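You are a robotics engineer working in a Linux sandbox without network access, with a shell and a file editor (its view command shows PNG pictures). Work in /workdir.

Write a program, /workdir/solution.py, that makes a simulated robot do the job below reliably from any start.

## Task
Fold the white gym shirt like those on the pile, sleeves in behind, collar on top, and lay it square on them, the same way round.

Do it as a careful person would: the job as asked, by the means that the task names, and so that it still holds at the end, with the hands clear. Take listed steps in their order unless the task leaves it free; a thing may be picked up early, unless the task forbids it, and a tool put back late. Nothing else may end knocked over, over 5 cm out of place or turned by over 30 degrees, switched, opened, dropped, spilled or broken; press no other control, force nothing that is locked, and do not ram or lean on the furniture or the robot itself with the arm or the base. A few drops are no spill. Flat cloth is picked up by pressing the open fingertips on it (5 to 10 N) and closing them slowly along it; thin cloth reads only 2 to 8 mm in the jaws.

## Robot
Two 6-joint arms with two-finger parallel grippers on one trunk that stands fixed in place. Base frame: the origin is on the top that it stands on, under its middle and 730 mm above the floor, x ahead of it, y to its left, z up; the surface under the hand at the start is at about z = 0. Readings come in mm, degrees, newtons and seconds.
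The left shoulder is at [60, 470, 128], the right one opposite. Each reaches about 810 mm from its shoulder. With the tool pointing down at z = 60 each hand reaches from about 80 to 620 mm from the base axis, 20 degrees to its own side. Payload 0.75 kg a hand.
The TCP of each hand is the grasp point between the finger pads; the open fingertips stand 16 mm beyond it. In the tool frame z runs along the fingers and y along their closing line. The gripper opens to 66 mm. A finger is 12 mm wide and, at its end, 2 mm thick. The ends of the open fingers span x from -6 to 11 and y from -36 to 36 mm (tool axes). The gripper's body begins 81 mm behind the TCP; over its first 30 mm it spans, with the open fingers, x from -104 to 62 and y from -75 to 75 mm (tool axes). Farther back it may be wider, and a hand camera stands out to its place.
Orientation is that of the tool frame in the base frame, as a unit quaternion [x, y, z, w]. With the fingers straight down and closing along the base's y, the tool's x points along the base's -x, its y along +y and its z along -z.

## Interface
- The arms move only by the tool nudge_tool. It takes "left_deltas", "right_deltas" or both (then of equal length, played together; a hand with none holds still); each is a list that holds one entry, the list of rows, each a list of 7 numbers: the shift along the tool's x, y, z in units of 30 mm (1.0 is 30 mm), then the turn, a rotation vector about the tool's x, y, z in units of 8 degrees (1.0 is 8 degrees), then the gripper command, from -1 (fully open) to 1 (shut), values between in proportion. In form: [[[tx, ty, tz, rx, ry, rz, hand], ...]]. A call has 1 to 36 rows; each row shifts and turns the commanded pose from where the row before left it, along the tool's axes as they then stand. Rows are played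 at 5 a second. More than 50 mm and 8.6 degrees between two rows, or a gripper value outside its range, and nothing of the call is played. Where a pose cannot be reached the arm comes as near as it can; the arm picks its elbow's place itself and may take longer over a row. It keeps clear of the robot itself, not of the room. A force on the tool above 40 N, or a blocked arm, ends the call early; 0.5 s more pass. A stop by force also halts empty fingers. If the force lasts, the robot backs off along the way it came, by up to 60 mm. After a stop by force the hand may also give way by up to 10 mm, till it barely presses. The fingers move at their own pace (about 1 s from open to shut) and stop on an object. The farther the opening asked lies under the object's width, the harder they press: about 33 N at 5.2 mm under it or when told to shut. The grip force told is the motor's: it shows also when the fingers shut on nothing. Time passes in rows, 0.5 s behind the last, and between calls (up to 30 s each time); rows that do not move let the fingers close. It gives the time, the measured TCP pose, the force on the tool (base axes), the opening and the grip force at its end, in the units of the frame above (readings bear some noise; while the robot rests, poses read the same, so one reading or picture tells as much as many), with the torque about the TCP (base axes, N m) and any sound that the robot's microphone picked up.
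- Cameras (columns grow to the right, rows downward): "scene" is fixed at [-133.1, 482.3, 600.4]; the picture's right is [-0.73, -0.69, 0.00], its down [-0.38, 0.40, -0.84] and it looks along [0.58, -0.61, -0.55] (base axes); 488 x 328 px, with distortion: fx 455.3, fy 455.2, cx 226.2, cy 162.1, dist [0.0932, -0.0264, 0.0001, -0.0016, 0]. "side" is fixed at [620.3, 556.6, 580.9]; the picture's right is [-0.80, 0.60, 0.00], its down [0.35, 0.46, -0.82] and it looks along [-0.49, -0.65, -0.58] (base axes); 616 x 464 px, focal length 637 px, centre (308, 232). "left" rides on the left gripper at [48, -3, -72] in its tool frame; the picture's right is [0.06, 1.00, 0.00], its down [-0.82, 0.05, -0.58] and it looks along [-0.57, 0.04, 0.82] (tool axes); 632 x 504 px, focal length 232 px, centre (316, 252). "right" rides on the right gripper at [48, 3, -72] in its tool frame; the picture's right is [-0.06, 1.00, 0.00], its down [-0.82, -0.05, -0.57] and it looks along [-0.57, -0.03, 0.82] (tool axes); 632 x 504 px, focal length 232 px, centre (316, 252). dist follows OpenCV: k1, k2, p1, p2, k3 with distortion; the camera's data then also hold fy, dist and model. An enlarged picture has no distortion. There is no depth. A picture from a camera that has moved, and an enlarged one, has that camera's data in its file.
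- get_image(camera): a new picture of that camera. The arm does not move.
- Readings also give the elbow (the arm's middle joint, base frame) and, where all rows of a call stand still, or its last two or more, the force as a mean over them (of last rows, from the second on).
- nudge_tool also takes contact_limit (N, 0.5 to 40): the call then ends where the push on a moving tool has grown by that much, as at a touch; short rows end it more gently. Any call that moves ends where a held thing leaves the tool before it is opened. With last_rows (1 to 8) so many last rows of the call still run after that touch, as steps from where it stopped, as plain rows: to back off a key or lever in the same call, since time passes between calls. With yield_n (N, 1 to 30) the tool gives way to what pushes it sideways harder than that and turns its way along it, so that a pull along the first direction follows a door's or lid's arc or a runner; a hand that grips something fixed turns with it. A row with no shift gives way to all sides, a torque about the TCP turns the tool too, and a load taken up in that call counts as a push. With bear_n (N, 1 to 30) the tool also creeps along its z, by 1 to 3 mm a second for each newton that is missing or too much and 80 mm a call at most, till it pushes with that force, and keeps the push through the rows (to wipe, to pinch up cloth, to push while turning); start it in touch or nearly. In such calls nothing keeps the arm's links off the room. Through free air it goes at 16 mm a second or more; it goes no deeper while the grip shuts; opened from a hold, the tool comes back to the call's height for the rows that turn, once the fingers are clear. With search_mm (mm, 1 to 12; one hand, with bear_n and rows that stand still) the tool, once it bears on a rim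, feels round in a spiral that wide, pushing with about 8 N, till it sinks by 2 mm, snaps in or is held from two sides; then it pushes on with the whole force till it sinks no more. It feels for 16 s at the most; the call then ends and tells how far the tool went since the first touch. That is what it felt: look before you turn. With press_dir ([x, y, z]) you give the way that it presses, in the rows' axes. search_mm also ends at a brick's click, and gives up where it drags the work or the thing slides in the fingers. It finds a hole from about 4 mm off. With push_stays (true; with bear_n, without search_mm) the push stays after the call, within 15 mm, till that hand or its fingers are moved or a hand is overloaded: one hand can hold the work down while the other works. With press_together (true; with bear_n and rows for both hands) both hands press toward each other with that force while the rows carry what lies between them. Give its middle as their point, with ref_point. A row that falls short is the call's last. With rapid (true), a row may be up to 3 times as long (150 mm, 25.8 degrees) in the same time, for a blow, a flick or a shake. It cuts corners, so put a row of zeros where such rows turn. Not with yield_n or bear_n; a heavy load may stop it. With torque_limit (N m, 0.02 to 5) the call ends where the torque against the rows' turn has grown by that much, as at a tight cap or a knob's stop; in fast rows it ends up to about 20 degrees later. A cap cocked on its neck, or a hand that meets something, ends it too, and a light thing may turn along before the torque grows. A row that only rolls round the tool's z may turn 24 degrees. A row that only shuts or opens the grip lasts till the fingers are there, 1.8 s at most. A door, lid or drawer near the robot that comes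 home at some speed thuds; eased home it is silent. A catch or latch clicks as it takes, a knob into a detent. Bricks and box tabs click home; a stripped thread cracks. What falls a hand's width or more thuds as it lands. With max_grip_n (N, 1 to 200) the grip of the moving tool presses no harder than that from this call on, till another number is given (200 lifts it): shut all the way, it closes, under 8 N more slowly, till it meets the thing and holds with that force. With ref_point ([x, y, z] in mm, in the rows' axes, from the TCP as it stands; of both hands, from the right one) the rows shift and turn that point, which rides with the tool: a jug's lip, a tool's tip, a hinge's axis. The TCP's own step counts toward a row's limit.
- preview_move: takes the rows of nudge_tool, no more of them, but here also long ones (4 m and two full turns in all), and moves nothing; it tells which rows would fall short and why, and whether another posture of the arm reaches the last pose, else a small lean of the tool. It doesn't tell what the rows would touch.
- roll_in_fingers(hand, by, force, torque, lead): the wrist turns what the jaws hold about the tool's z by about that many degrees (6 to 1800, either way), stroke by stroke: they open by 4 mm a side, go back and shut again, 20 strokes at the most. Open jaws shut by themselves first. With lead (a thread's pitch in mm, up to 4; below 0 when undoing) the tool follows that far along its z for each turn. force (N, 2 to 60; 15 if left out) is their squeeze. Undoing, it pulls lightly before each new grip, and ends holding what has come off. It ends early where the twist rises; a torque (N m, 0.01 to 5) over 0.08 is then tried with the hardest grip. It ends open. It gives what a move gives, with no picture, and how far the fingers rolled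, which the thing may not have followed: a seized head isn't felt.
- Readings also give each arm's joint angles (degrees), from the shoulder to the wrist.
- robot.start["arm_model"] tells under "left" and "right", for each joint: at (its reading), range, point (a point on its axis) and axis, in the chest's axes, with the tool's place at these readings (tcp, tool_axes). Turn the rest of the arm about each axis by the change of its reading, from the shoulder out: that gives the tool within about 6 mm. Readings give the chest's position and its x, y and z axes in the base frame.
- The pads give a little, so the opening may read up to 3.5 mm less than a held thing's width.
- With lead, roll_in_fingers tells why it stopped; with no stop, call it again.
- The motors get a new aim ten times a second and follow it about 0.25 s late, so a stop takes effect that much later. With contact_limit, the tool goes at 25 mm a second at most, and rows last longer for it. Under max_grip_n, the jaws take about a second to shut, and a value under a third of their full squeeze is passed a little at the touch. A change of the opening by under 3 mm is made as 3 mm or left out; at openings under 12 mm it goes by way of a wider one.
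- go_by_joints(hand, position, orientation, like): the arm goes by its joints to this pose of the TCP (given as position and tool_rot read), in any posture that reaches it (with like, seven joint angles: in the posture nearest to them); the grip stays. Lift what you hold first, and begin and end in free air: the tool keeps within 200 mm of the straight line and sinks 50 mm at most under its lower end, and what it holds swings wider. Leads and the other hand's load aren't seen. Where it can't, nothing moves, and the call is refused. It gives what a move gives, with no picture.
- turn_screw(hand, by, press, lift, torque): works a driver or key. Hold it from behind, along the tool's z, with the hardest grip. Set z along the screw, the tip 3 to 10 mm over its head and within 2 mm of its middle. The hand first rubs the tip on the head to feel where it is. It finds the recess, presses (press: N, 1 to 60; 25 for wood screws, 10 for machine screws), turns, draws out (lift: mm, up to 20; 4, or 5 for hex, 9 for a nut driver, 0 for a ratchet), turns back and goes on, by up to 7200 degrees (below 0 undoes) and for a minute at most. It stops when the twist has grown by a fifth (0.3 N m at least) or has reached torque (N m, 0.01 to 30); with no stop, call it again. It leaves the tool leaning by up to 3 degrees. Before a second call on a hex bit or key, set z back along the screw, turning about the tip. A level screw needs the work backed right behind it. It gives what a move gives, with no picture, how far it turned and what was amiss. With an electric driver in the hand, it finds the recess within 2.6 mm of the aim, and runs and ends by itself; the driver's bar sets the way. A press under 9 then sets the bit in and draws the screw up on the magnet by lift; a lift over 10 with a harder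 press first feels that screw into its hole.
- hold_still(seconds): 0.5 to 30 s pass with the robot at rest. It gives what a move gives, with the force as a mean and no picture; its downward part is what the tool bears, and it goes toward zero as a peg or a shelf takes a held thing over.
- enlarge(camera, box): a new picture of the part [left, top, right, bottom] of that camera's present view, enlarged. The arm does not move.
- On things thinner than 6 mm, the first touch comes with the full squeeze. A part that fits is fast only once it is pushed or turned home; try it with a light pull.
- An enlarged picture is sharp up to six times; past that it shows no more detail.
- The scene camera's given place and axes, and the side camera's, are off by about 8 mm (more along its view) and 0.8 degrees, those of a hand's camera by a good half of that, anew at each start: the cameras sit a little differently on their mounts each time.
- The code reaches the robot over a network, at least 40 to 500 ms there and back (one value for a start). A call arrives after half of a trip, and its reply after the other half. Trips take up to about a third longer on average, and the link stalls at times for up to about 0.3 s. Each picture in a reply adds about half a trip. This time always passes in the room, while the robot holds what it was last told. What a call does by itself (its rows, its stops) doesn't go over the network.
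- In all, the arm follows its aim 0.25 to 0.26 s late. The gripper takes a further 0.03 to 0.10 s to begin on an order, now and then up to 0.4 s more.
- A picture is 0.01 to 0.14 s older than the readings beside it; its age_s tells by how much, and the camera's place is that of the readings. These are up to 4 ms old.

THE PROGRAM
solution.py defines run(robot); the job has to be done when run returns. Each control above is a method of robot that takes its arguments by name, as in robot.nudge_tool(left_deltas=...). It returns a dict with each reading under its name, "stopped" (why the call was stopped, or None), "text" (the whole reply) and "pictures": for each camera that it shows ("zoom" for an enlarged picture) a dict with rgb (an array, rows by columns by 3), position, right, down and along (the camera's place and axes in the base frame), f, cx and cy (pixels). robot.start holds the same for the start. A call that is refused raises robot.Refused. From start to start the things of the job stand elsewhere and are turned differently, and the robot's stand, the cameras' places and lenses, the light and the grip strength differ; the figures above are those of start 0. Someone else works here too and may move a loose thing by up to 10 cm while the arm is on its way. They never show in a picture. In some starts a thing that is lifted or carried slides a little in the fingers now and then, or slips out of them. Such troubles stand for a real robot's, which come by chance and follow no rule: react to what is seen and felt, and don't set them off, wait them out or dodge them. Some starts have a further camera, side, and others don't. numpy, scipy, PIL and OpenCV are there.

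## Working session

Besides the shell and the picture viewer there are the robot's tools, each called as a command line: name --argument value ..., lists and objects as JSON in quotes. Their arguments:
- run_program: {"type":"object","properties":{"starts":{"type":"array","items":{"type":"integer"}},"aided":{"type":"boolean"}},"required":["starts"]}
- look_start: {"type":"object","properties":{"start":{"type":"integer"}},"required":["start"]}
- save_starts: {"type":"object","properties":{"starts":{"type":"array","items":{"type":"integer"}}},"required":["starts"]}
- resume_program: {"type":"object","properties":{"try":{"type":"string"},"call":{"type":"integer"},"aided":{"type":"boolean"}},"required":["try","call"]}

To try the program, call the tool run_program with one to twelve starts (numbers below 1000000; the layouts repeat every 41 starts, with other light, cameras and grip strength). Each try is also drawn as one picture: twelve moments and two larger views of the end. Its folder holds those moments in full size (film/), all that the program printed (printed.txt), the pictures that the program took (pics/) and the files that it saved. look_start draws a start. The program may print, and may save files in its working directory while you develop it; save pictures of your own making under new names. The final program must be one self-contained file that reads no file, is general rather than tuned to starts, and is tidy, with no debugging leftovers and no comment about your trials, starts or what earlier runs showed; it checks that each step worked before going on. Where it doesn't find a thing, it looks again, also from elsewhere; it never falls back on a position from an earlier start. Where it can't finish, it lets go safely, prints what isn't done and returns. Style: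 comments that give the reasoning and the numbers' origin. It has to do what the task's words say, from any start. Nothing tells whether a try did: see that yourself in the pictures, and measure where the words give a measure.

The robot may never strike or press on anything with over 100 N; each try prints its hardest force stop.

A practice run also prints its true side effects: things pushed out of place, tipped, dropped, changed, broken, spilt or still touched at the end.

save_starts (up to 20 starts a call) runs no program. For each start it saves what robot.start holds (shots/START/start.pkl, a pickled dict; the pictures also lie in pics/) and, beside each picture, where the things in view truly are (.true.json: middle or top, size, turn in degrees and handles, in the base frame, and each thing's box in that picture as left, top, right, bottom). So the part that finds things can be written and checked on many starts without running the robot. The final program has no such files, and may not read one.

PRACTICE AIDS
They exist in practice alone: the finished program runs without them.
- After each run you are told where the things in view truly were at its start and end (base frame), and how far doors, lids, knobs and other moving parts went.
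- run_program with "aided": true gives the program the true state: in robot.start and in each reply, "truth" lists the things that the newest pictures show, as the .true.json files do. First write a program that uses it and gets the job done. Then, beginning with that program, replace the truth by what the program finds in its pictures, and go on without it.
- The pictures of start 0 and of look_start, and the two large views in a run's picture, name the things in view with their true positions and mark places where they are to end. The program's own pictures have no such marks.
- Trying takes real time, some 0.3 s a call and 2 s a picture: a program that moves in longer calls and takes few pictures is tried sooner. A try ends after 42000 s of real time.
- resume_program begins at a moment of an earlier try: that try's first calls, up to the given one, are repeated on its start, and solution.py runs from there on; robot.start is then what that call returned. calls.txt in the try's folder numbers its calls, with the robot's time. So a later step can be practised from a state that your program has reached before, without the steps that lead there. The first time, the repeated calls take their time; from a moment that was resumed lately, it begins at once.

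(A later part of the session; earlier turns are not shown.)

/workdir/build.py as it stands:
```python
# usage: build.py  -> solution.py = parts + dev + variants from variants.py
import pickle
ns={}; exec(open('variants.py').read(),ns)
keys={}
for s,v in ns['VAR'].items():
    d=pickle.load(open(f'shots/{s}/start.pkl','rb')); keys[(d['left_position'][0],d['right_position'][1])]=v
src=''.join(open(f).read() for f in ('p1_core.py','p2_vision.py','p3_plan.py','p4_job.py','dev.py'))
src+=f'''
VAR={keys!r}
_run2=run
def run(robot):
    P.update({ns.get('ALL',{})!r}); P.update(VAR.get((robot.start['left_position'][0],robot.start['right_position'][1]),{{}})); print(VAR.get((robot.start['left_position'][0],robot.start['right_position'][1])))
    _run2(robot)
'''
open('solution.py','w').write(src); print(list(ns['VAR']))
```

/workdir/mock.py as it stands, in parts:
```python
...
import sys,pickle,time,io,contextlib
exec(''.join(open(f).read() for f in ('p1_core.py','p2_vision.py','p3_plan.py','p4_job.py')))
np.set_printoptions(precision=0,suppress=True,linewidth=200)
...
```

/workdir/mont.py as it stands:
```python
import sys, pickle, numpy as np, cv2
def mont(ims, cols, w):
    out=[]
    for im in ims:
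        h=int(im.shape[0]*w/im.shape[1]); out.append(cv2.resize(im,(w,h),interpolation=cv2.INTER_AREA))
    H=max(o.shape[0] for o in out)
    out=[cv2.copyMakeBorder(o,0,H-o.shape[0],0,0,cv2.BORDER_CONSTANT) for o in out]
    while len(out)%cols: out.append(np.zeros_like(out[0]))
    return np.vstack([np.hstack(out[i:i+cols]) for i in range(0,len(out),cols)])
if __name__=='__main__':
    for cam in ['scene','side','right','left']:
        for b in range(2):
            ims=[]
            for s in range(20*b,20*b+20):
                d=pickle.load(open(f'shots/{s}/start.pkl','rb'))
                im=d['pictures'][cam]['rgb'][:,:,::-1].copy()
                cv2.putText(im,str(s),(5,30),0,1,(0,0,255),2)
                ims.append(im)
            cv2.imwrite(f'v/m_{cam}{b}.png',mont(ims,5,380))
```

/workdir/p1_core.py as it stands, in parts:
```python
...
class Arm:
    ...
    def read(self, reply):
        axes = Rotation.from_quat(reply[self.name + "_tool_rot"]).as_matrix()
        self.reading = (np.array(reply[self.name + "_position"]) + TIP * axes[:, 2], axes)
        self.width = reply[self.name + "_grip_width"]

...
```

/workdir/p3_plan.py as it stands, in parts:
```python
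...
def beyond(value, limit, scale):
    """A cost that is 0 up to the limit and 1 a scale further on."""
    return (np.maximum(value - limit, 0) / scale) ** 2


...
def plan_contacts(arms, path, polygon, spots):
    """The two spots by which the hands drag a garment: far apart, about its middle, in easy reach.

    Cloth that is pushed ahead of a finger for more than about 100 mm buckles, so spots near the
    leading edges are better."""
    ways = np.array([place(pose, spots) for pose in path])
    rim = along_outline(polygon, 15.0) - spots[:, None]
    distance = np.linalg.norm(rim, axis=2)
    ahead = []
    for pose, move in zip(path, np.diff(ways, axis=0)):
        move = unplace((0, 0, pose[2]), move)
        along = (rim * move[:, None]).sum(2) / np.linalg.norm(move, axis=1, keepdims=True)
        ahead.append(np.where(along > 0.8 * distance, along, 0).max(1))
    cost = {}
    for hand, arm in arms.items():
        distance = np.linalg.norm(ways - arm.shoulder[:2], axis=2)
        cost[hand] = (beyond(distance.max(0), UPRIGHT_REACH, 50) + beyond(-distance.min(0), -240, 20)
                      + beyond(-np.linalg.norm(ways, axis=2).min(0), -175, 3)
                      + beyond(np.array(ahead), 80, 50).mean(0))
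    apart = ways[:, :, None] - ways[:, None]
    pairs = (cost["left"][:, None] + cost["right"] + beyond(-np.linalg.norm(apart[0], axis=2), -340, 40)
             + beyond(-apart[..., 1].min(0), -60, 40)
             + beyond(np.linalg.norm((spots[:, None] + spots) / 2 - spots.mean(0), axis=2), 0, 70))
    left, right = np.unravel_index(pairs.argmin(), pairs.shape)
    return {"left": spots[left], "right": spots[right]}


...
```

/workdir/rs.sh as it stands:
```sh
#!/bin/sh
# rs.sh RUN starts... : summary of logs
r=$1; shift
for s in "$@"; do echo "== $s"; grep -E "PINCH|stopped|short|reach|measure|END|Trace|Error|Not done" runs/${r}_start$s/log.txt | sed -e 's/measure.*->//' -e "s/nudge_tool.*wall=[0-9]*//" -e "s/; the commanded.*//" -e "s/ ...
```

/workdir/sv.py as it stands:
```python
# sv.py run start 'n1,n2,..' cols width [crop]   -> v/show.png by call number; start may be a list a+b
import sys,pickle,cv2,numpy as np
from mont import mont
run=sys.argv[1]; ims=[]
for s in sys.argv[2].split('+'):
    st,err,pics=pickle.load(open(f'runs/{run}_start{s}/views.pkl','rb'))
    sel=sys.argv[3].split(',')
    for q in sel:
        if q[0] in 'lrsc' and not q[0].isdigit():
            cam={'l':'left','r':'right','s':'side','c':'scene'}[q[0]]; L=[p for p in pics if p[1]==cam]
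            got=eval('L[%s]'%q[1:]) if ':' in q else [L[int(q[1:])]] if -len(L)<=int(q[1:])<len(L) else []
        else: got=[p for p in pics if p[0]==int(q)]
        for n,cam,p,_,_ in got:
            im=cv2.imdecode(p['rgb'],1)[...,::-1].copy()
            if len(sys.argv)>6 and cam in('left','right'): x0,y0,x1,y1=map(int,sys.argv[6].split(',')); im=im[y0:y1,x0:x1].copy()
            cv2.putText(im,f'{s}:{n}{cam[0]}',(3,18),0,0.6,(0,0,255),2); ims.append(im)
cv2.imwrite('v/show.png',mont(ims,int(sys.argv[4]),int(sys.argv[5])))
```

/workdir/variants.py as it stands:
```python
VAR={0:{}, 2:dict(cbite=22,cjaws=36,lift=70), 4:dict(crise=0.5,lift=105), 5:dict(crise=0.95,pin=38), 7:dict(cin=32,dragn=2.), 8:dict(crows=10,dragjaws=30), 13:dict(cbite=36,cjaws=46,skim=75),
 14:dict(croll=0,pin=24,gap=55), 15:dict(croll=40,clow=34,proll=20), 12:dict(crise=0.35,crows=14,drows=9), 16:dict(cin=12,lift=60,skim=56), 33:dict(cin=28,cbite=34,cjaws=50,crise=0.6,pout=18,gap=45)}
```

```bash
cd /workdir; python3 - <<'E'
s=open('p3_plan.py').read()
s=s.replace("""        distance = np.linalg.norm(ways - arm.shoulder[:2], axis=2)
""","""        distance = np.linalg.norm(ways - arm.shoulder[:2], axis=2)
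        post = np.linalg.norm(np.linspace(arm.shoulder[:2], ways, 15), axis=3).min((0, 1))
""")
s=s.replace("beyond(-np.linalg.norm(ways, axis=2).min(0), -175, 3)","beyond(-post, -160, 5)")
open('p3_plan.py','w').write(s)
E
time python3 mock.py 0,14,15,12,16,33 2>&1 | grep -E '==|!!|slide' | cut -c1-200
```

```text
== 0
slide [135. 120.   1.] -> [ 340. -112.   90.] {'left': array([390., 105.]), 'right': array([ 35., -53.])} 23
slide [ 340. -112.   90.] -> [588.   0. 180.] {'left': array([406.,   0.]), 'right': array([85.,  0.])} 23
slide [136.   0.   0.] -> [ 244. -336.   -3.] 23
== 14
slide [115. 135.  -8.] -> [ 340. -104.   90.] {'left': array([391., 106.]), 'right': array([94., 26.])} 25
slide [ 340. -104.   90.] -> [588.   0. 180.] {'left': array([408.,   0.]), 'right': array([110.,   0.])} 23
slide [131.  -0.   0.] -> [ 186. -267.   23.] 8
== 15
   !! call rows 10 slack 22 -4 gap 302 handgap 144 head 999 post 320 t=3
slide [ 89. 174.  -7.] -> [ 340. -112.   90.] {'left': array([390.,  79.]), 'right': array([ 153., -132.])} 25
slide [ 340. -112.   90.] -> [588.   0. 180.] {'left': array([406.,   0.]), 'right': array([85.,  0.])} 23
slide [136.   0.   0.] -> [ 254. -311.   16.] 15
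== 12
slide [156.  90.  21.] -> [ 340. -104.   90.] {'left': array([390.,  26.]), 'right': array([ 35., -26.])} 18
slide [ 340. -104.   90.] -> [588.   0. 180.] {'left': array([406.,   0.]), 'right': array([85.,  0.])} 23
slide [134.   0.   0.] -> [ 187. -245.    9.] 13
== 16
slide [124.  64.   1.] -> [ 340. -112.   90.] {'left': array([390., 105.]), 'right': array([65., 53.])} 23
slide [ 340. -112.   90.] -> [588.   0. 180.] {'left': array([406.,   0.]), 'right': array([85.,  0.])} 23
slide [136.   0.   0.] -> [ 201. -278.   13.] 12
== 33
slide [110. 168. -16.] -> [ 340. -112.   90.] {'left': array([360., 158.]), 'right': array([94., 26.])} 27
slide [ 340. -112.   90.] -> [588.   0. 180.] {'left': array([406.,   0.]), 'right': array([85.,  0.])} 23
slide [136.  -0.   0.] -> [ 218. -308.    9.] 15
real	0m22.367s
user	0m22.056s
sys	0m0.505s
```

```bash
cd /workdir; python3 build.py
```

```text
[0, 2, 4, 5, 7, 8, 13, 14, 15, 12, 16, 33]
```

run_program --starts '[0,2,4,5,7,8,13,14,15,12,16,33]' --aided true

```text
start 0: the program ran to its end; ended at 133 s after 100 calls; force stops 0; side effects: none; picture: runs/013_start0/film.png
truly, at the start (base frame, mm): white gym shirt middle [366.0, 122.0, 2.0], its own corners (two of the hem, then the upper outer ends) [[137.0, -47.0, 2.0], [133.0, 286.0, 2.0], [478.0, 376.0, 3.0], [484.0, -129.0, 3.0]], the middle of its top edge [569.0, 125.0, 2.0], 100% lying open; peg basket middle [362.0, 520.0, 35.0], turned -90.0 degrees; folded gym shirt middle [324.0, -340.0, 31.0], turned -93.0 degrees; folded gym shirt middle [334.0, -351.0, 10.0], turned -95.0 degrees
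truly, at the end (base frame, mm): white gym shirt middle [308.0, -337.0, 54.0], its own corners (two of the hem, then the upper outer ends) [[422.0, -285.0, 57.0], [426.0, -357.0, 56.0], [298.0, -363.0, 46.0], [330.0, -370.0, 55.0]], the middle of its top edge [390.0, -347.0, 47.0], 28% lying open; folded gym shirt middle [324.0, -340.0, 31.0], turned -93.0 degrees; folded gym shirt middle [334.0, -351.0, 10.0], turned -95.0 degrees
{}

start 2: the program ran to its end; ended at 177 s after 110 calls; force stops 0; side effects: none; picture: runs/013_start2/film.png
truly, at the start (base frame, mm): white gym shirt middle [376.0, 120.0, 2.0], its own corners (two of the hem, then the upper outer ends) [[152.0, -56.0, 2.0], [138.0, 277.0, 2.0], [480.0, 377.0, 3.0], [501.0, -127.0, 3.0]], the middle of its top edge [579.0, 129.0, 2.0], 100% lying open; folded gym shirt middle [218.0, -269.0, 31.0], turned -92.0 degrees; peg basket middle [312.0, 570.0, 35.0], turned -90.0 degrees; folded gym shirt middle [228.0, -280.0, 10.0], turned -95.0 degrees
truly, at the end (base frame, mm): white gym shirt middle [203.0, -270.0, 54.0], its own corners (two of the hem, then the upper outer ends) [[331.0, -223.0, 57.0], [336.0, -309.0, 53.0], [136.0, -264.0, 53.0], [218.0, -312.0, 55.0]], the middle of its top edge [277.0, -296.0, 49.0], 29% lying open; folded gym shirt middle [217.0, -269.0, 31.0], turned -92.0 degrees; folded gym shirt middle [228.0, -280.0, 10.0], turned -95.0 degrees
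{'cbite': 22, 'cjaws': 36, 'lift': 70}

start 4: the program ran to its end; ended at 153 s after 108 calls; force stops 0; side effects: none; picture: runs/013_start4/film.png
truly, at the start (base frame, mm): white gym shirt middle [424.0, 106.0, 2.0], its own corners (two of the hem, then the upper outer ends) [[171.0, -25.0, 2.0], [219.0, 304.0, 2.0], [574.0, 339.0, 3.0], [501.0, -160.0, 3.0]], the middle of its top edge [625.0, 77.0, 2.0], 100% lying open; folded gym shirt middle [276.0, -285.0, 31.0], turned -98.0 degrees; peg basket middle [362.0, 520.0, 35.0], turned -90.0 degrees; folded gym shirt middle [284.0, -300.0, 10.0], turned -101.0 degrees
truly, at the end (base frame, mm): white gym shirt middle [263.0, -289.0, 53.0], its own corners (two of the hem, then the upper outer ends) [[392.0, -255.0, 52.0], [383.0, -342.0, 51.0], [239.0, -263.0, 46.0], [269.0, -310.0, 51.0]], the middle of its top edge [350.0, -287.0, 64.0], 29% lying open; folded gym shirt middle [275.0, -285.0, 31.0], turned -98.0 degrees; folded gym shirt middle [284.0, -300.0, 10.0], turned -101.0 degrees
{'crise': 0.5, 'lift': 105}

start 5: the program ran to its end; ended at 158 s after 100 calls; force stops 0; side effects: none; picture: runs/013_start5/film.png
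truly, at the start (base frame, mm): white gym shirt middle [437.0, 92.0, 2.0], its own corners (two of the hem, then the upper outer ends) [[200.0, -67.0, 2.0], [212.0, 266.0, 2.0], [561.0, 340.0, 3.0], [543.0, -164.0, 3.0]], the middle of its top edge [640.0, 85.0, 2.0], 100% lying open; peg basket middle [362.0, 470.0, 35.0], turned -90.0 degrees; folded gym shirt middle [331.0, -371.0, 31.0], turned -96.0 degrees; folded gym shirt middle [340.0, -385.0, 10.0], turned -98.0 degrees
truly, at the end (base frame, mm): white gym shirt middle [312.0, -373.0, 54.0], its own corners (two of the hem, then the upper outer ends) [[433.0, -336.0, 52.0], [427.0, -414.0, 54.0], [324.0, -442.0, 50.0], [297.0, -416.0, 65.0]], the middle of its top edge [396.0, -394.0, 53.0], 28% lying open; folded gym shirt middle [329.0, -371.0, 31.0], turned -96.0 degrees; folded gym shirt middle [340.0, -385.0, 10.0], turned -98.0 degrees
{'crise': 0.95, 'pin': 38}

start 7: the program ran to its end; ended at 160 s after 116 calls; force stops 0; side effects: none; picture: runs/013_start7/film.png
truly, at the start (base frame, mm): white gym shirt middle [379.0, 98.0, 2.0], its own corners (two of the hem, then the upper outer ends) [[151.0, -72.0, 2.0], [145.0, 260.0, 2.0], [490.0, 352.0, 3.0], [498.0, -152.0, 3.0]], the middle of its top edge [582.0, 102.0, 2.0], 100% lying open; folded gym shirt middle [291.0, -322.0, 31.0], turned -115.0 degrees; peg basket middle [362.0, 520.0, 35.0], turned -90.0 degrees; folded gym shirt middle [295.0, -328.0, 10.0], turned -118.0 degrees
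truly, at the end (base frame, mm): white gym shirt middle [284.0, -324.0, 54.0], its own corners (two of the hem, then the upper outer ends) [[410.0, -324.0, 52.0], [376.0, -399.0, 59.0], [252.0, -299.0, 46.0], [299.0, -372.0, 54.0]], the middle of its top edge [373.0, -354.0, 47.0], 29% lying open; folded gym shirt middle [291.0, -322.0, 31.0], turned -115.0 degrees; folded gym shirt middle [295.0, -328.0, 10.0], turned -118.0 degrees
{'cin': 32, 'dragn': 2.0}

start 8: the program ran to its end; ended at 139 s after 100 calls; force stops 0; side effects: none; picture: runs/013_start8/film.png
truly, at the start (base frame, mm): white gym shirt middle [376.0, 100.0, 2.0], its own corners (two of the hem, then the upper outer ends) [[171.0, -99.0, 2.0], [123.0, 231.0, 2.0], [453.0, 366.0, 3.0], [527.0, -133.0, 3.0]], the middle of its top edge [577.0, 130.0, 2.0], 100% lying open; folded gym shirt middle [275.0, -315.0, 31.0], turned -73.0 degrees; folded gym shirt middle [288.0, -315.0, 10.0], turned -76.0 degrees; peg basket middle [362.0, 520.0, 35.0], turned -90.0 degrees
truly, at the end (base frame, mm): white gym shirt middle [259.0, -331.0, 54.0], its own corners (two of the hem, then the upper outer ends) [[362.0, -255.0, 52.0], [384.0, -328.0, 54.0], [254.0, -299.0, 46.0], [272.0, -384.0, 58.0]], the middle of its top edge [346.0, -316.0, 47.0], 28% lying open; folded gym shirt middle [275.0, -315.0, 31.0], turned -73.0 degrees; folded gym shirt middle [288.0, -315.0, 10.0], turned -76.0 degrees
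{'crows': 10, 'dragjaws': 30}

start 13: the program ran to its end; ended at 144 s after 100 calls; force stops 0; side effects: gym pile is still touched; picture: runs/013_start13/film.png
truly, at the start (base frame, mm): white gym shirt middle [373.0, 74.0, 2.0], its own corners (two of the hem, then the upper outer ends) [[159.0, -115.0, 2.0], [126.0, 216.0, 2.0], [462.0, 336.0, 3.0], [512.0, -166.0, 3.0]], the middle of its top edge [575.0, 94.0, 2.0], 100% lying open; peg basket middle [362.0, 520.0, 35.0], turned -90.0 degrees; folded gym shirt middle [295.0, -388.0, 31.0], turned -98.0 degrees; folded gym shirt middle [304.0, -403.0, 10.0], turned -101.0 degrees
truly, at the end (base frame, mm): white gym shirt middle [278.0, -390.0, 55.0], its own corners (two of the hem, then the upper outer ends) [[410.0, -353.0, 54.0], [395.0, -435.0, 54.0], [284.0, -394.0, 47.0], [280.0, -406.0, 58.0]], the middle of its top edge [348.0, -420.0, 47.0], 28% lying open; folded gym shirt middle [284.0, -385.0, 31.0], turned -99.0 degrees; folded gym shirt middle [303.0, -403.0, 10.0], turned -101.0 degrees
{'cbite': 36, 'cjaws': 46, 'skim': 75}

start 14: the program ran to its end; ended at 66 s after 51 calls; force stops 0; side effects: gym shirt is still touched; picture: runs/013_start14/film.png
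truly, at the start (base frame, mm): white gym shirt middle [347.0, 102.0, 2.0], its own corners (two of the hem, then the upper outer ends) [[95.0, -31.0, 2.0], [140.0, 299.0, 2.0], [495.0, 337.0, 3.0], [426.0, -163.0, 3.0]], the middle of its top edge [548.0, 75.0, 2.0], 100% lying open; folded gym shirt middle [246.0, -242.0, 31.0], turned -67.0 degrees; folded gym shirt middle [259.0, -245.0, 10.0], turned -70.0 degrees; peg basket middle [362.0, 520.0, 35.0], turned -90.0 degrees
truly, at the end (base frame, mm): white gym shirt middle [357.0, 97.0, 4.0], its own corners (two of the hem, then the upper outer ends) [[472.0, -96.0, 7.0], [173.0, -93.0, 2.0], [148.0, 280.0, 3.0], [597.0, 67.0, 1.0]], the middle of its top edge [414.0, 260.0, 2.0], 89% lying open; folded gym shirt middle [259.0, -245.0, 10.0], turned -70.0 degrees; folded gym shirt middle [246.0, -242.0, 31.0], turned -67.0 degrees
{'croll': 0, 'pin': 24, 'gap': 55}

start 15: the program ran to its end; ended at 166 s after 123 calls; force stops 0; side effects: none; picture: runs/013_start15/film.png
truly, at the start (base frame, mm): white gym shirt middle [319.0, 147.0, 2.0], its own corners (two of the hem, then the upper outer ends) [[70.0, 9.0, 2.0], [108.0, 339.0, 2.0], [462.0, 385.0, 3.0], [404.0, -117.0, 3.0]], the middle of its top edge [521.0, 124.0, 2.0], 100% lying open; folded gym shirt middle [331.0, -289.0, 31.0], turned -74.0 degrees; folded gym shirt middle [345.0, -288.0, 10.0], turned -77.0 degrees; peg basket middle [312.0, 520.0, 35.0], turned -90.0 degrees
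truly, at the end (base frame, mm): white gym shirt middle [337.0, -296.0, 51.0], its own corners (two of the hem, then the upper outer ends) [[428.0, -199.0, 38.0], [434.0, -300.0, 50.0], [364.0, -366.0, 51.0], [328.0, -140.0, 3.0]], the middle of its top edge [429.0, -265.0, 47.0], 33% lying open; folded gym shirt middle [330.0, -289.0, 31.0], turned -74.0 degrees; folded gym shirt middle [345.0, -288.0, 10.0], turned -77.0 degrees
{'croll': 40, 'clow': 34, 'proll': 20}

start 12: the program ran to its end; ended at 135 s after 100 calls; force stops 0; side effects: none; picture: runs/013_start12/film.png
truly, at the start (base frame, mm): white gym shirt middle [365.0, 170.0, 2.0], its own corners (two of the hem, then the upper outer ends) [[207.0, -67.0, 2.0], [89.0, 245.0, 2.0], [383.0, 447.0, 3.0], [561.0, -26.0, 3.0]], the middle of its top edge [555.0, 242.0, 2.0], 100% lying open; peg basket middle [312.0, 570.0, 35.0], turned -90.0 degrees; folded gym shirt middle [259.0, -235.0, 31.0], turned -82.0 degrees; folded gym shirt middle [273.0, -236.0, 10.0], turned -84.0 degrees
truly, at the end (base frame, mm): white gym shirt middle [255.0, -244.0, 54.0], its own corners (two of the hem, then the upper outer ends) [[379.0, -176.0, 52.0], [364.0, -289.0, 53.0], [268.0, -199.0, 52.0], [266.0, -296.0, 54.0]], the middle of its top edge [342.0, -227.0, 57.0], 29% lying open; folded gym shirt middle [259.0, -235.0, 31.0], turned -82.0 degrees; folded gym shirt middle [273.0, -236.0, 10.0], turned -84.0 degrees
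{'crise': 0.35, 'crows': 14, 'drows': 9}

start 16: the program ran to its end; ended at 186 s after 100 calls; force stops 0; side effects: none; picture: runs/013_start16/film.png
truly, at the start (base frame, mm): white gym shirt middle [355.0, 66.0, 2.0], its own corners (two of the hem, then the upper outer ends) [[126.0, -103.0, 2.0], [122.0, 230.0, 2.0], [467.0, 320.0, 3.0], [473.0, -185.0, 3.0]], the middle of its top edge [558.0, 69.0, 2.0], 100% lying open; folded gym shirt middle [279.0, -260.0, 31.0], turned -77.0 degrees; folded gym shirt middle [292.0, -259.0, 10.0], turned -80.0 degrees; peg basket middle [362.0, 520.0, 35.0], turned -90.0 degrees
truly, at the end (base frame, mm): white gym shirt middle [266.0, -263.0, 52.0], its own corners (two of the hem, then the upper outer ends) [[381.0, -189.0, 31.0], [400.0, -274.0, 37.0], [241.0, -233.0, 47.0], [277.0, -298.0, 56.0]], the middle of its top edge [351.0, -252.0, 48.0], 29% lying open; folded gym shirt middle [242.0, -271.0, 31.0], turned -75.0 degrees; folded gym shirt middle [283.0, -262.0, 10.0], turned -80.0 degrees; peg basket middle [362.0, 520.0, 35.0], turned -90.0 degrees
{'cin': 12, 'lift': 60, 'skim': 56}

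start 33: the program ran to its end; ended at 97 s after 63 calls; force stops 0; side effects: gym shirt is still touched; picture: runs/013_start33/film.png
truly, at the start (base frame, mm): white gym shirt middle [332.0, 103.0, 2.0], its own corners (two of the hem, then the upper outer ends) [[63.0, 8.0, 2.0], [156.0, 328.0, 2.0], [513.0, 314.0, 3.0], [372.0, -171.0, 3.0]], the middle of its top edge [527.0, 47.0, 2.0], 100% lying open; peg basket middle [362.0, 520.0, 35.0], turned -90.0 degrees; folded gym shirt middle [288.0, -297.0, 31.0], turned -81.0 degrees; folded gym shirt middle [301.0, -297.0, 10.0], turned -83.0 degrees
truly, at the end (base frame, mm): white gym shirt middle [302.0, 123.0, 6.0], its own corners (two of the hem, then the upper outer ends) [[346.0, -124.0, 10.0], [123.0, -39.0, 2.0], [125.0, 244.0, 6.0], [305.0, 210.0, 17.0]], the middle of its top edge [356.0, 306.0, 2.0], 73% lying open; folded gym shirt middle [288.0, -297.0, 31.0], turned -81.0 degrees; folded gym shirt middle [301.0, -297.0, 10.0], turned -83.0 degrees; peg basket middle [362.0, 520.0, 35.0], turned -90.0 degrees
{'cin': 28, 'cbite': 34, 'cjaws': 50, 'crise': 0.6, 'pout': 18, 'gap': 45}
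```

```bash
cd /workdir; ./rs.sh 013 0 2 4 5 7 8 13 14 15 12 16 33; ls runs/013_start0 runs/013_start0/film
```

```text
== 0
 [ 306.9 -103.6 82.9 0. 0. 0. 0. 0. 0. ] borne 0.85|PINCH 0 42 {left: 4.1, right: 4.6}| [ 312.2 -110.5 83.3 0. 6.5 0. 0. 97.9 98.3] borne 1.00|PINCH 0 42 {left: 3.5, right: 3.2}| [ 312.7 -119.2 84.6 5.4 9.1 95.4 89.6 99. 99. ] borne 1.00| [586.7 -24. 175.3 11.2 11.4 97.2 86.2 98.7 96.4] borne 0.96|PINCH 0 40 {right: 2.9, left: 4.1}| [124.6 5. -3.7 245.9 233.6 118. 100. 82.3 95.2] borne 0.96| [ 239.3 -341.6 -0.9 246. 237.8 118.6 97.1 82. 95.6] borne 0.84|PINCH 0 40 {right: 3.8}|END t=133 wall=3196|
== 2
 [ 308.1 -104.7 82.6 0. 0. 0. 0. 0. 0. ] borne 0.85|PINCH 0 42 {left: 3.5, right: 3.5}| [ 307.1 -113. 82.1 0. 7.4 0. 0. 97.4 95.6] borne 1.00|PINCH 0 42 {left: 3.8, right: 3.8}| [ 306.8 -117.3 84.2 3.3 9. 98. 85.2 99.5 95. ] borne 1.00| [586.4 -23. 175.9 10.8 9.3 101. 85.1 99.6 93.7] borne 0.99|PINCH 0 36 {right: 0.0, left: 0.0}|PINCH 1 36 {right: 3.0, left: 4.8}| [123.7 21.1 -4.8 244.2 227.7 98.2 90.5 99.7 106.8] borne 0.94| [ 129.7 -249.4 -2.5 243.4 232.2 97.9 89.9 98.2 105.1] borne 0.90|PINCH 0 40 {right: 4.2}|END t=176 wall=3745|
== 4
 [ 312.7 -110.9 84.4 0. 0. 0. 0. 0. 0. ] borne 0.96|PINCH 0 42 {left: 2.7, right: 2.9}| [ 306.6 -111.7 82.1 0. 5.6 0. 0. 97.4 96.1] borne 1.00|PINCH 0 42 {left: 3.9, right: 3.3}| [ 313.6 -119.4 86.1 5.7 6.7 99.5 82.1 99.1 96. ] borne 1.00| [583.1 -23.5 174.8 16.7 10.6 103.6 81.8 100.3 93.4] borne 0.98|PINCH 0 40 {right: 1.2, left: 2.5}|PINCH 1 40 {right: 1.6}| [124.7 31.8 -6.9 232.4 232.7 96.1 93.6 89.1 109.2] borne 0.95| [ 193.6 -247.2 -9.3 232.4 235.2 95.2 94.6 87.3 106.7] borne 0.91|PINCH 0 40 {right: 3.9}|END t=152 wall=3561|
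== 5
 [ 316.6 -117.4 86.1 0. 0. 0. 0. 0. 0. ] borne 1.00|PINCH 0 42 {left: 2.6, right: 2.9}| [ 314.3 -121.3 83.5 0. 8.9 0. 0. 102.9 95.6] borne 1.00|PINCH 0 42 {left: 3.2, right: 3.8}| [ 309. -128.7 83.8 3.7 11.7 91.1 93.7 103.7 93.6] borne 1.00| [585.4 -31. 173. 15.6 14.4 96.5 92. 104.9 90.9] borne 0.96|PINCH 0 40 {right: 2.3, left: 2.9}| [118.7 12.6 -5.8 245.9 232.9 110.9 103.5 77. 96.8] borne 0.95| [ 234.9 -357.7 -6.7 248.3 237.7 112.3 101.7 77.4 94.8] borne 0.89|PINCH 0 48 {right: 3.8}|END t=156 wall=3498|
== 7
 [ 322.7 -114.5 86.9 0. 0. 0. 0. 0. 0. ] borne 1.00|PINCH 0 42 {left: 2.9, right: 2.9}| [ 322.5 -116.4 84.9 0. 3. 0. 0. 103.1 91.6] borne 1.00|PINCH 0 42 {left: 3.5, right: 3.5}| [ 317.2 -119.2 85.5 1.3 2.8 92. 94.7 104.6 90.3] borne 1.00| [594.4 -18.2 174.4 9.7 8.6 96.9 95. 105.2 88.8] borne 0.98|PINCH 0 40 {right: 1.9, left: 0.3}|PINCH 1 40 {left: 1.3}|PINCH 2 40 {left: 3.8}| [134.7 48.9 -8.7 236.8 239.4 90.4 100.6 102.1 104.4] borne 0.94| [ 216.5 -275.4 -23.9 236.3 243.9 89. 98. 99.3 100.6] borne 0.90|PINCH 0 40 {right: 2.9}|END t=159 wall=3807|
== 8
 [ 322.2 -121.4 86.9 0. 0. 0. 0. 0. 0. ] borne 0.98|PINCH 0 42 {left: 2.7, right: 3.2}| [ 320.8 -121.6 84.8 0. 6.9 0. 0. 107. 97. ] borne 1.00|PINCH 0 42 {left: 3.8, right: 3.4}| [ 319.4 -127.7 86.5 3.5 9.4 88.1 83.4 106.7 95.8] borne 1.00| [597.5 -24.8 175.6 8.4 13.8 92.2 82.7 107.5 93.1] borne 0.96|PINCH 0 40 {right: 2.9, left: 3.6}| [130.6 -3. -1.7 245.4 236.3 98.3 107.5 59.5 103.9] borne 0.95| [ 184.8 -328.5 14.7 245.5 240.2 99.9 102. 59.3 101. ] borne 0.90|PINCH 0 40 {right: 3.8}|END t=138 wall=3014|
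== 13
 [ 307.3 -122.2 84.1 0. 0. 0. 0. 0. 0. ] borne 0.99|PINCH 0 42 {left: 2.3, right: 3.7}| [ 303.8 -123. 81.6 0. 5.5 0. 0. 98.8 92.3] borne 1.00|PINCH 0 42 {left: 2.8, right: 3.5}| [ 300.8 -128.7 83.3 5.1 8.2 91.8 84.5 100.6 91.5] borne 1.00| [583.5 -37.8 172.1 15.3 11.7 96.6 84.2 100.4 90.7] borne 0.93|PINCH 0 46 {right: 2.8, left: 3.0}| [125.3 41. -10.2 236.5 230.4 98. 91.5 77.8 103.3] borne 0.95| [ 200.6 -361.5 -7.5 240.7 235.8 97.7 90.1 77.2 101.7] borne 0.91|PINCH 0 40 {right: 3.7}|END t=143 wall=3227|
== 14
 [332.9 -98.8 85.5 0. 0. 0. 0. 0. 0. ] borne 0.51|PINCH 0 42 {left: 0.0, right: 3.1}|PINCH 1 42 {left: 0.0}|PINCH 2 42 {left: 0.0}|Not done: the cloth cannot be pinched|END t=66 wall=1411|
== 15
 [ 298. -119.6 80.3 0. 0. 0. 0. 0. 0. ] borne 0.57|PINCH 0 42 {left: 1.6, right: 2.9}| [ 286.9 -123.4 76.7 0. 22.4 0. 0. 123.5 91.1] borne 0.54|PINCH 0 42 {left: 0.3, right: 2.6}|PINCH 1 42 {left: 1.9}| [ 298. -130.8 78.9 10.8 17.4 95.1 102.4 130.5 104.1] borne 0.73| [593.1 -6.4 176.9 28.6 21.3 96.5 91.6 141. 115. ] borne 0.57|PINCH 0 40 {right: 2.6, left: 0.6}|PINCH 1 40 {left: 0.0}|PINCH 2 40 {left: 3.2}| [141.4 58.2 -8.2 221.1 235.7 160.9 140.8 102.9 120.1] borne 0.92| [ 255.6 -306.4 13.1 225.8 239.8 159.5 140. 102.7 118.3] borne 0.78|PINCH 0 40 {right: 3.5}|END t=166 wall=3685|
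== 12
 [ 307. -109. 82.6 0. 0. 0. 0. 0. 0. ] borne 0.81|PINCH 0 42 {left: 2.5, right: 4.0}| [ 300.1 -112.5 80.1 0. 12.8 0. 0. 99.1 84.5] borne 0.92|PINCH 0 42 {left: 3.7, right: 4.0}| [ 304.6 -116. 82.4 3.1 7. 99. 100.4 101.7 83.7] borne 1.00| [589.7 0.7 174.6 19.7 19.7 108.5 79.8 107.8 87.5] borne 0.88|PINCH 0 40 {right: 3.4, left: 3.4}| [138.8 59. -4.8 242.7 237.6 98.9 79.5 86.2 133.5] borne 0.93| [ 171.2 -210.7 8.5 242. 242.1 99.1 76.9 85.1 130.6] borne 0.83|PINCH 0 40 {right: 3.7}|END t=134 wall=3030|
== 16
 [ 330.2 -112.3 88.5 0. 0. 0. 0. 0. 0. ] borne 1.00|PINCH 0 42 {left: 3.5, right: 2.7}| [ 330.4 -114.2 87.6 0. 4.7 0. 0. 101.3 96.9] borne 1.00|PINCH 0 42 {left: 3.1, right: 3.5}| [ 331. -119.4 89.7 3.6 5.5 93.3 87.8 103.3 95.3] borne 1.00| [589.4 -13.7 176.7 11.8 9.7 99.1 84.7 104.8 94.9] borne 0.90|PINCH 0 40 {right: 2.0, left: 4.3}| [122.2 15.3 -3.4 239.9 230.9 86.3 107.8 88.7 101.9] borne 0.95| [ 193.8 -275.3 12.8 240.9 237.9 87. 102.6 87.7 98.3] borne 0.89|PINCH 0 40 {right: 4.3}|END t=184 wall=3694|
== 33
 [ 301.2 -122.3 83.8 0. 0. 0. 0. 0. 0. ] borne 0.63|PINCH 0 42 {left: 2.3, right: 3.6}| [ 298.8 -127.7 81.4 0. 12.1 0. 0. 89.8 93.9] borne 0.70|PINCH 0 42 {left: 3.3, right: 0.0}|PINCH 1 42 {right: 0.0}|PINCH 2 42 {right: 0.0}|Not done: the cloth cannot be pinched|END t=97 wall=1958|
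runs/013_start0:
calls.txt
film
film.png
log.txt
pics
printed.txt
solution.py
views.pkl

runs/013_start0/film:
00_0s.png
01_11s.png
02_25s.png
03_40s.png
04_53s.png
05_64s.png
06_86s.png
07_96s.png
08_107s.png
09_123s.png
10_130s.png
11_133s.png
```

View /workdir/runs/013_start0/film.png

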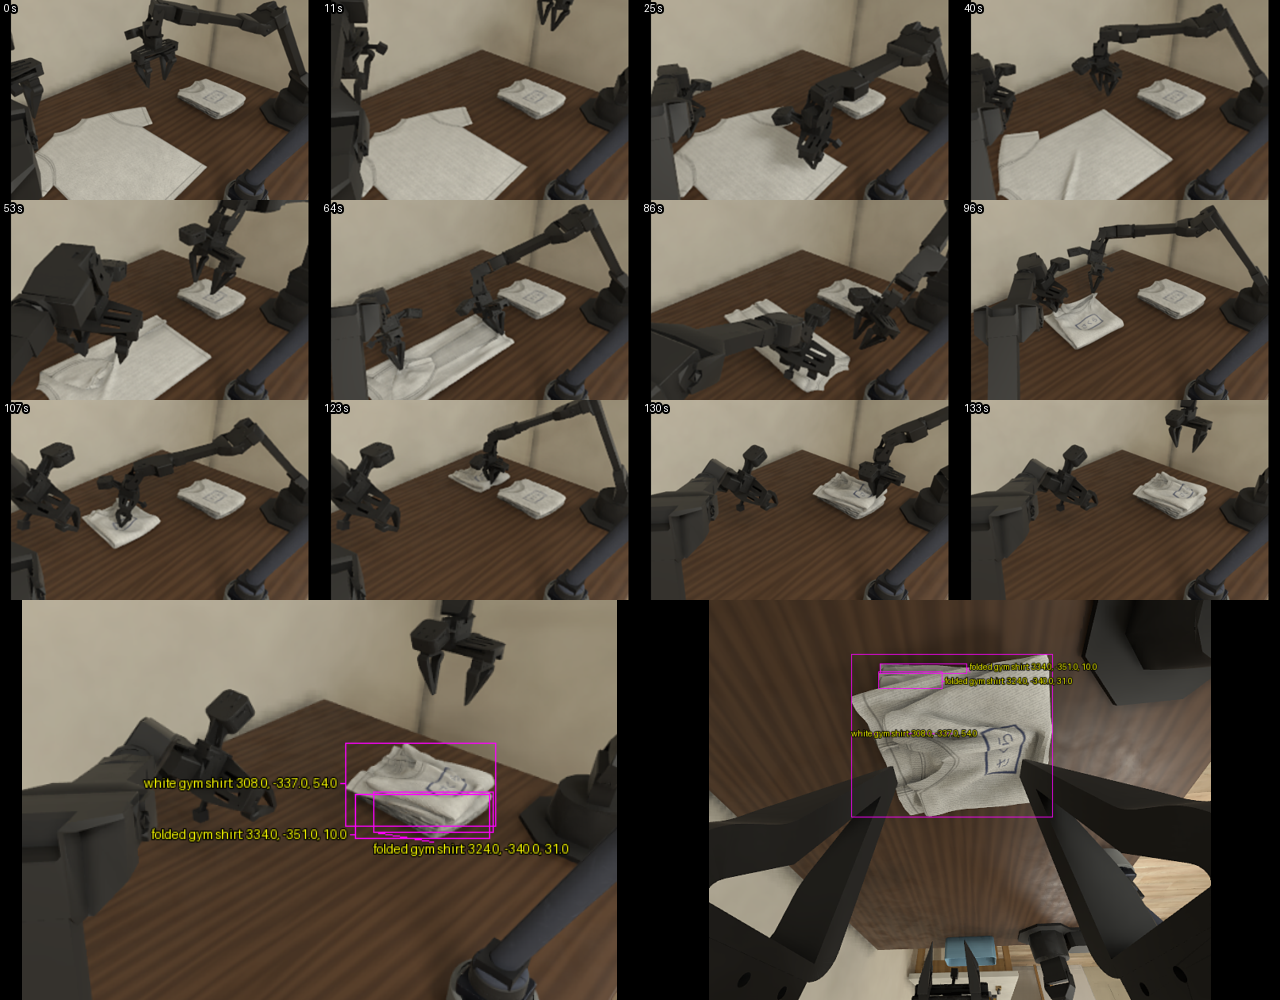

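```bash
cd /workdir; grep -E "pic|measure|PINCH|hover|fold|slide" runs/013_start0/log.txt | cut -c1-220
```

```text
  #2 pic left
  #3 pic right [[137, -47, 2], [133, 286, 2], [478, 376, 3], [484, -129, 3]] [569.0, 125.0, 2.0] 8.0
  #5 pic left
  #6 pic right [[137, -47, 2], [133, 286, 2], [478, 376, 3], [484, -129, 3]] [569.0, 125.0, 2.0] 8.0
  #8 pic left
  #9 pic right [[137, -47, 2], [133, 286, 2], [478, 376, 3], [484, -129, 3]] [569.0, 125.0, 2.0] 8.0
  #11 pic left
  #12 pic right [[137, -47, 2], [133, 286, 2], [478, 376, 3], [484, -129, 3]] [569.0, 125.0, 2.0] 8.0
  #14 pic left
  #15 pic right [[137, -47, 2], [133, 286, 2], [478, 376, 3], [484, -129, 3]] [569.0, 125.0, 2.0] 8.0
  #17 pic left
  #18 pic right [[137, -47, 2], [133, 286, 2], [478, 376, 3], [484, -129, 3]] [569.0, 125.0, 2.0] 8.0
slide [135.3 118.8   1. ] -> [ 340. -112.   90.] {'left': array([392.4, 105.7]), 'right': array([ 35. , -52.8])} 23
  #24 pic left
  #25 pic right [[471, -122, 2], [140, -83, 2], [104, 276, 2], [590, 218, 2]] [343.0, 320.0, 2.0] 20.0
measure [ 340. -112.   90.    0.    0.    0.    0.    0.    0.] -> [ 306.9 -103.6   82.9    0.     0.     0.     0.     0.     0. ] borne 0.85
fold left [571.3 197.3   2. ] [328.3 227.5  14. ] yaw -60 lean 10 roll 35 slack 4 head 31 gap 121
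fold right [ 439.8 -102.     2. ] [364.5 -92.6  14. ] yaw 90 lean 0 roll 35 slack 25 head 50 gap 121
  #27 pic left
   hover left [-9.   7.2] 1.00
  #28 pic right [[471, -122, 2], [140, -83, 2], [104, 276, 2], [590, 218, 2]] [343.0, 320.0, 2.0] 20.0
   hover right [1.5 2.7] 1.00
  #31 pic left
  #32 pic right [[471, -122, 2], [140, -83, 2], [104, 276, 2], [591, 216, 1]] [345.0, 321.0, 2.0] 19.0
PINCH 0 42 {'left': 4.1, 'right': 4.6}
  #37 pic left
  #38 pic right [[346, -110, 18], [148, -88, 2], [100, 266, 2], [313, 231, 18]] [361.0, 319.0, 2.0] 20.0
measure [ 306.9 -103.6   82.9    0.     0.     0.     0.    91.7   91.7] -> [ 312.2 -110.5   83.3    0.     6.5    0.     0.    97.9   98.3] borne 1.00
fold left [127.  244.6   2. ] [376.6 215.4  14. ] yaw 90 lean 0 roll 35 slack 19 head 50 gap 103
fold right [183.5 -77.4   2. ] [265.  -86.9  14. ] yaw -90 lean 0 roll 35 slack 30 head 50 gap 103
  #40 pic left
   hover left [-0.9 -0.3] 1.00
  #41 pic right [[346, -110, 18], [148, -88, 2], [100, 266, 2], [313, 231, 18]] [361.0, 319.0, 2.0] 20.0
   hover right [1.  3.3] 1.00
  #44 pic left
  #45 pic right [[346, -110, 18], [148, -88, 2], [100, 266, 2], [313, 231, 18]] [361.0, 319.0, 2.0] 20.0
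PINCH 0 42 {'left': 3.5, 'right': 3.2}
  #50 pic left
  #51 pic right [[352, -114, 18], [276, -105, 18], [393, 216, 22], [312, 226, 14]] [356.0, 316.0, 2.0] 22.0
measure [ 312.2 -110.5   83.3    0.     6.5   88.6   88.5   97.9   98.3] -> [ 312.7 -119.2   84.6    5.4    9.1   95.4   89.6   99.    99. ] borne 1.00
slide [ 312.7 -119.2   84.6] -> [588.  -8. 180.] {'left': array([408.6,   0. ]), 'right': array([85.,  0.])} 24
  #57 pic left
  #58 pic right [[572, 9, 18], [560, -65, 19], [244, 55, 21], [237, -27, 14]] [146.0, 11.0, 2.0] 22.0
measure [588.   -8.  180.    5.4   9.1  95.4  89.6  99.   99. ] -> [586.7 -24.  175.3  11.2  11.4  97.2  86.2  98.7  96.4] borne 0.96
fold left [185.2  85.3   2. ] [536.8  56.7  26. ] yaw 105 lean 20 roll 0 slack 11 head 72 gap 13
fold right [170.5 -56.5   2. ] [528.3 -85.7  26. ] yaw -120 lean 28 roll 25 slack 8 head 59 gap 13
  #60 pic right [[572, 9, 18], [560, -65, 19], [244, 55, 21], [237, -27, 14]] [146.0, 11.0, 2.0] 22.0
   hover right [-2.6 -0.2] 1.00
  #61 pic left
   hover left [-2.  -1.2] 1.00
  #64 pic right [[572, 9, 18], [560, -65, 19], [245, 55, 21], [237, -27, 14]] [148.0, 11.0, 2.0] 22.0
  #65 pic left
PINCH 0 40 {'right': 2.9, 'left': 4.1}
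  #68 pic scene
  #69 pic side
  #72 pic left
  #73 pic right [[572, 18, 17], [560, -60, 17], [434, -34, 7], [467, -46, 19]] [550.0, -27.0, 11.0] 38.0
measure [132.9  13.   -4.7 227.7 227.7  98.7  96.4  97.2  86.2] -> [124.6   5.   -3.7 245.9 233.6 118.  100.   82.3  95.2] borne 0.96
  #74 pic scene
  #75 pic side
slide [124.6   5.   -3.7] -> [ 235.7 -343.8   -2. ] 23
  #82 pic right [[688, -303, 17], [681, -381, 17], [552, -366, 6], [588, -371, 10]] [670.0, -349.0, 10.0] 37.0
measure [ 235.7 -343.8   -2.   245.9  233.6  118.   100.    82.3   95.2] -> [ 239.3 -341.6   -0.9  246.   237.8  118.6   97.1   82.    95.6] borne 0.84
  #84 pic right [[688, -303, 17], [681, -381, 17], [552, -366, 6], [588, -371, 10]] [670.0, -349.0, 10.0] 37.0
   hover right [-1.5  2.2] 0.78
  #87 pic right [[688, -303, 17], [681, -381, 17], [552, -366, 5], [588, -371, 10]] [670.0, -349.0, 9.0] 37.0
PINCH 0 40 {'right': 3.8}
  #89 pic right [[689, -303, 17], [681, -382, 16], [556, -366, 7], [590, -371, 10]] [670.0, -349.0, 10.0] 38.0
  #91 pic scene
  #92 pic left
  #95 pic scene
  #96 pic left
  #98 pic scene
  #99 pic left
  #100 pic right [[422, -285, 57], [426, -357, 56], [298, -363, 46], [330, -370, 55]] [390.0, -347.0, 47.0] 88.0
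```

```bash
cd /workdir; python3 sv.py 013 0+2+4+5+7+8+13+12+16 'r-5,r-3,r-1' 6 330 130,20,500,330
```

```text
(no output)
```

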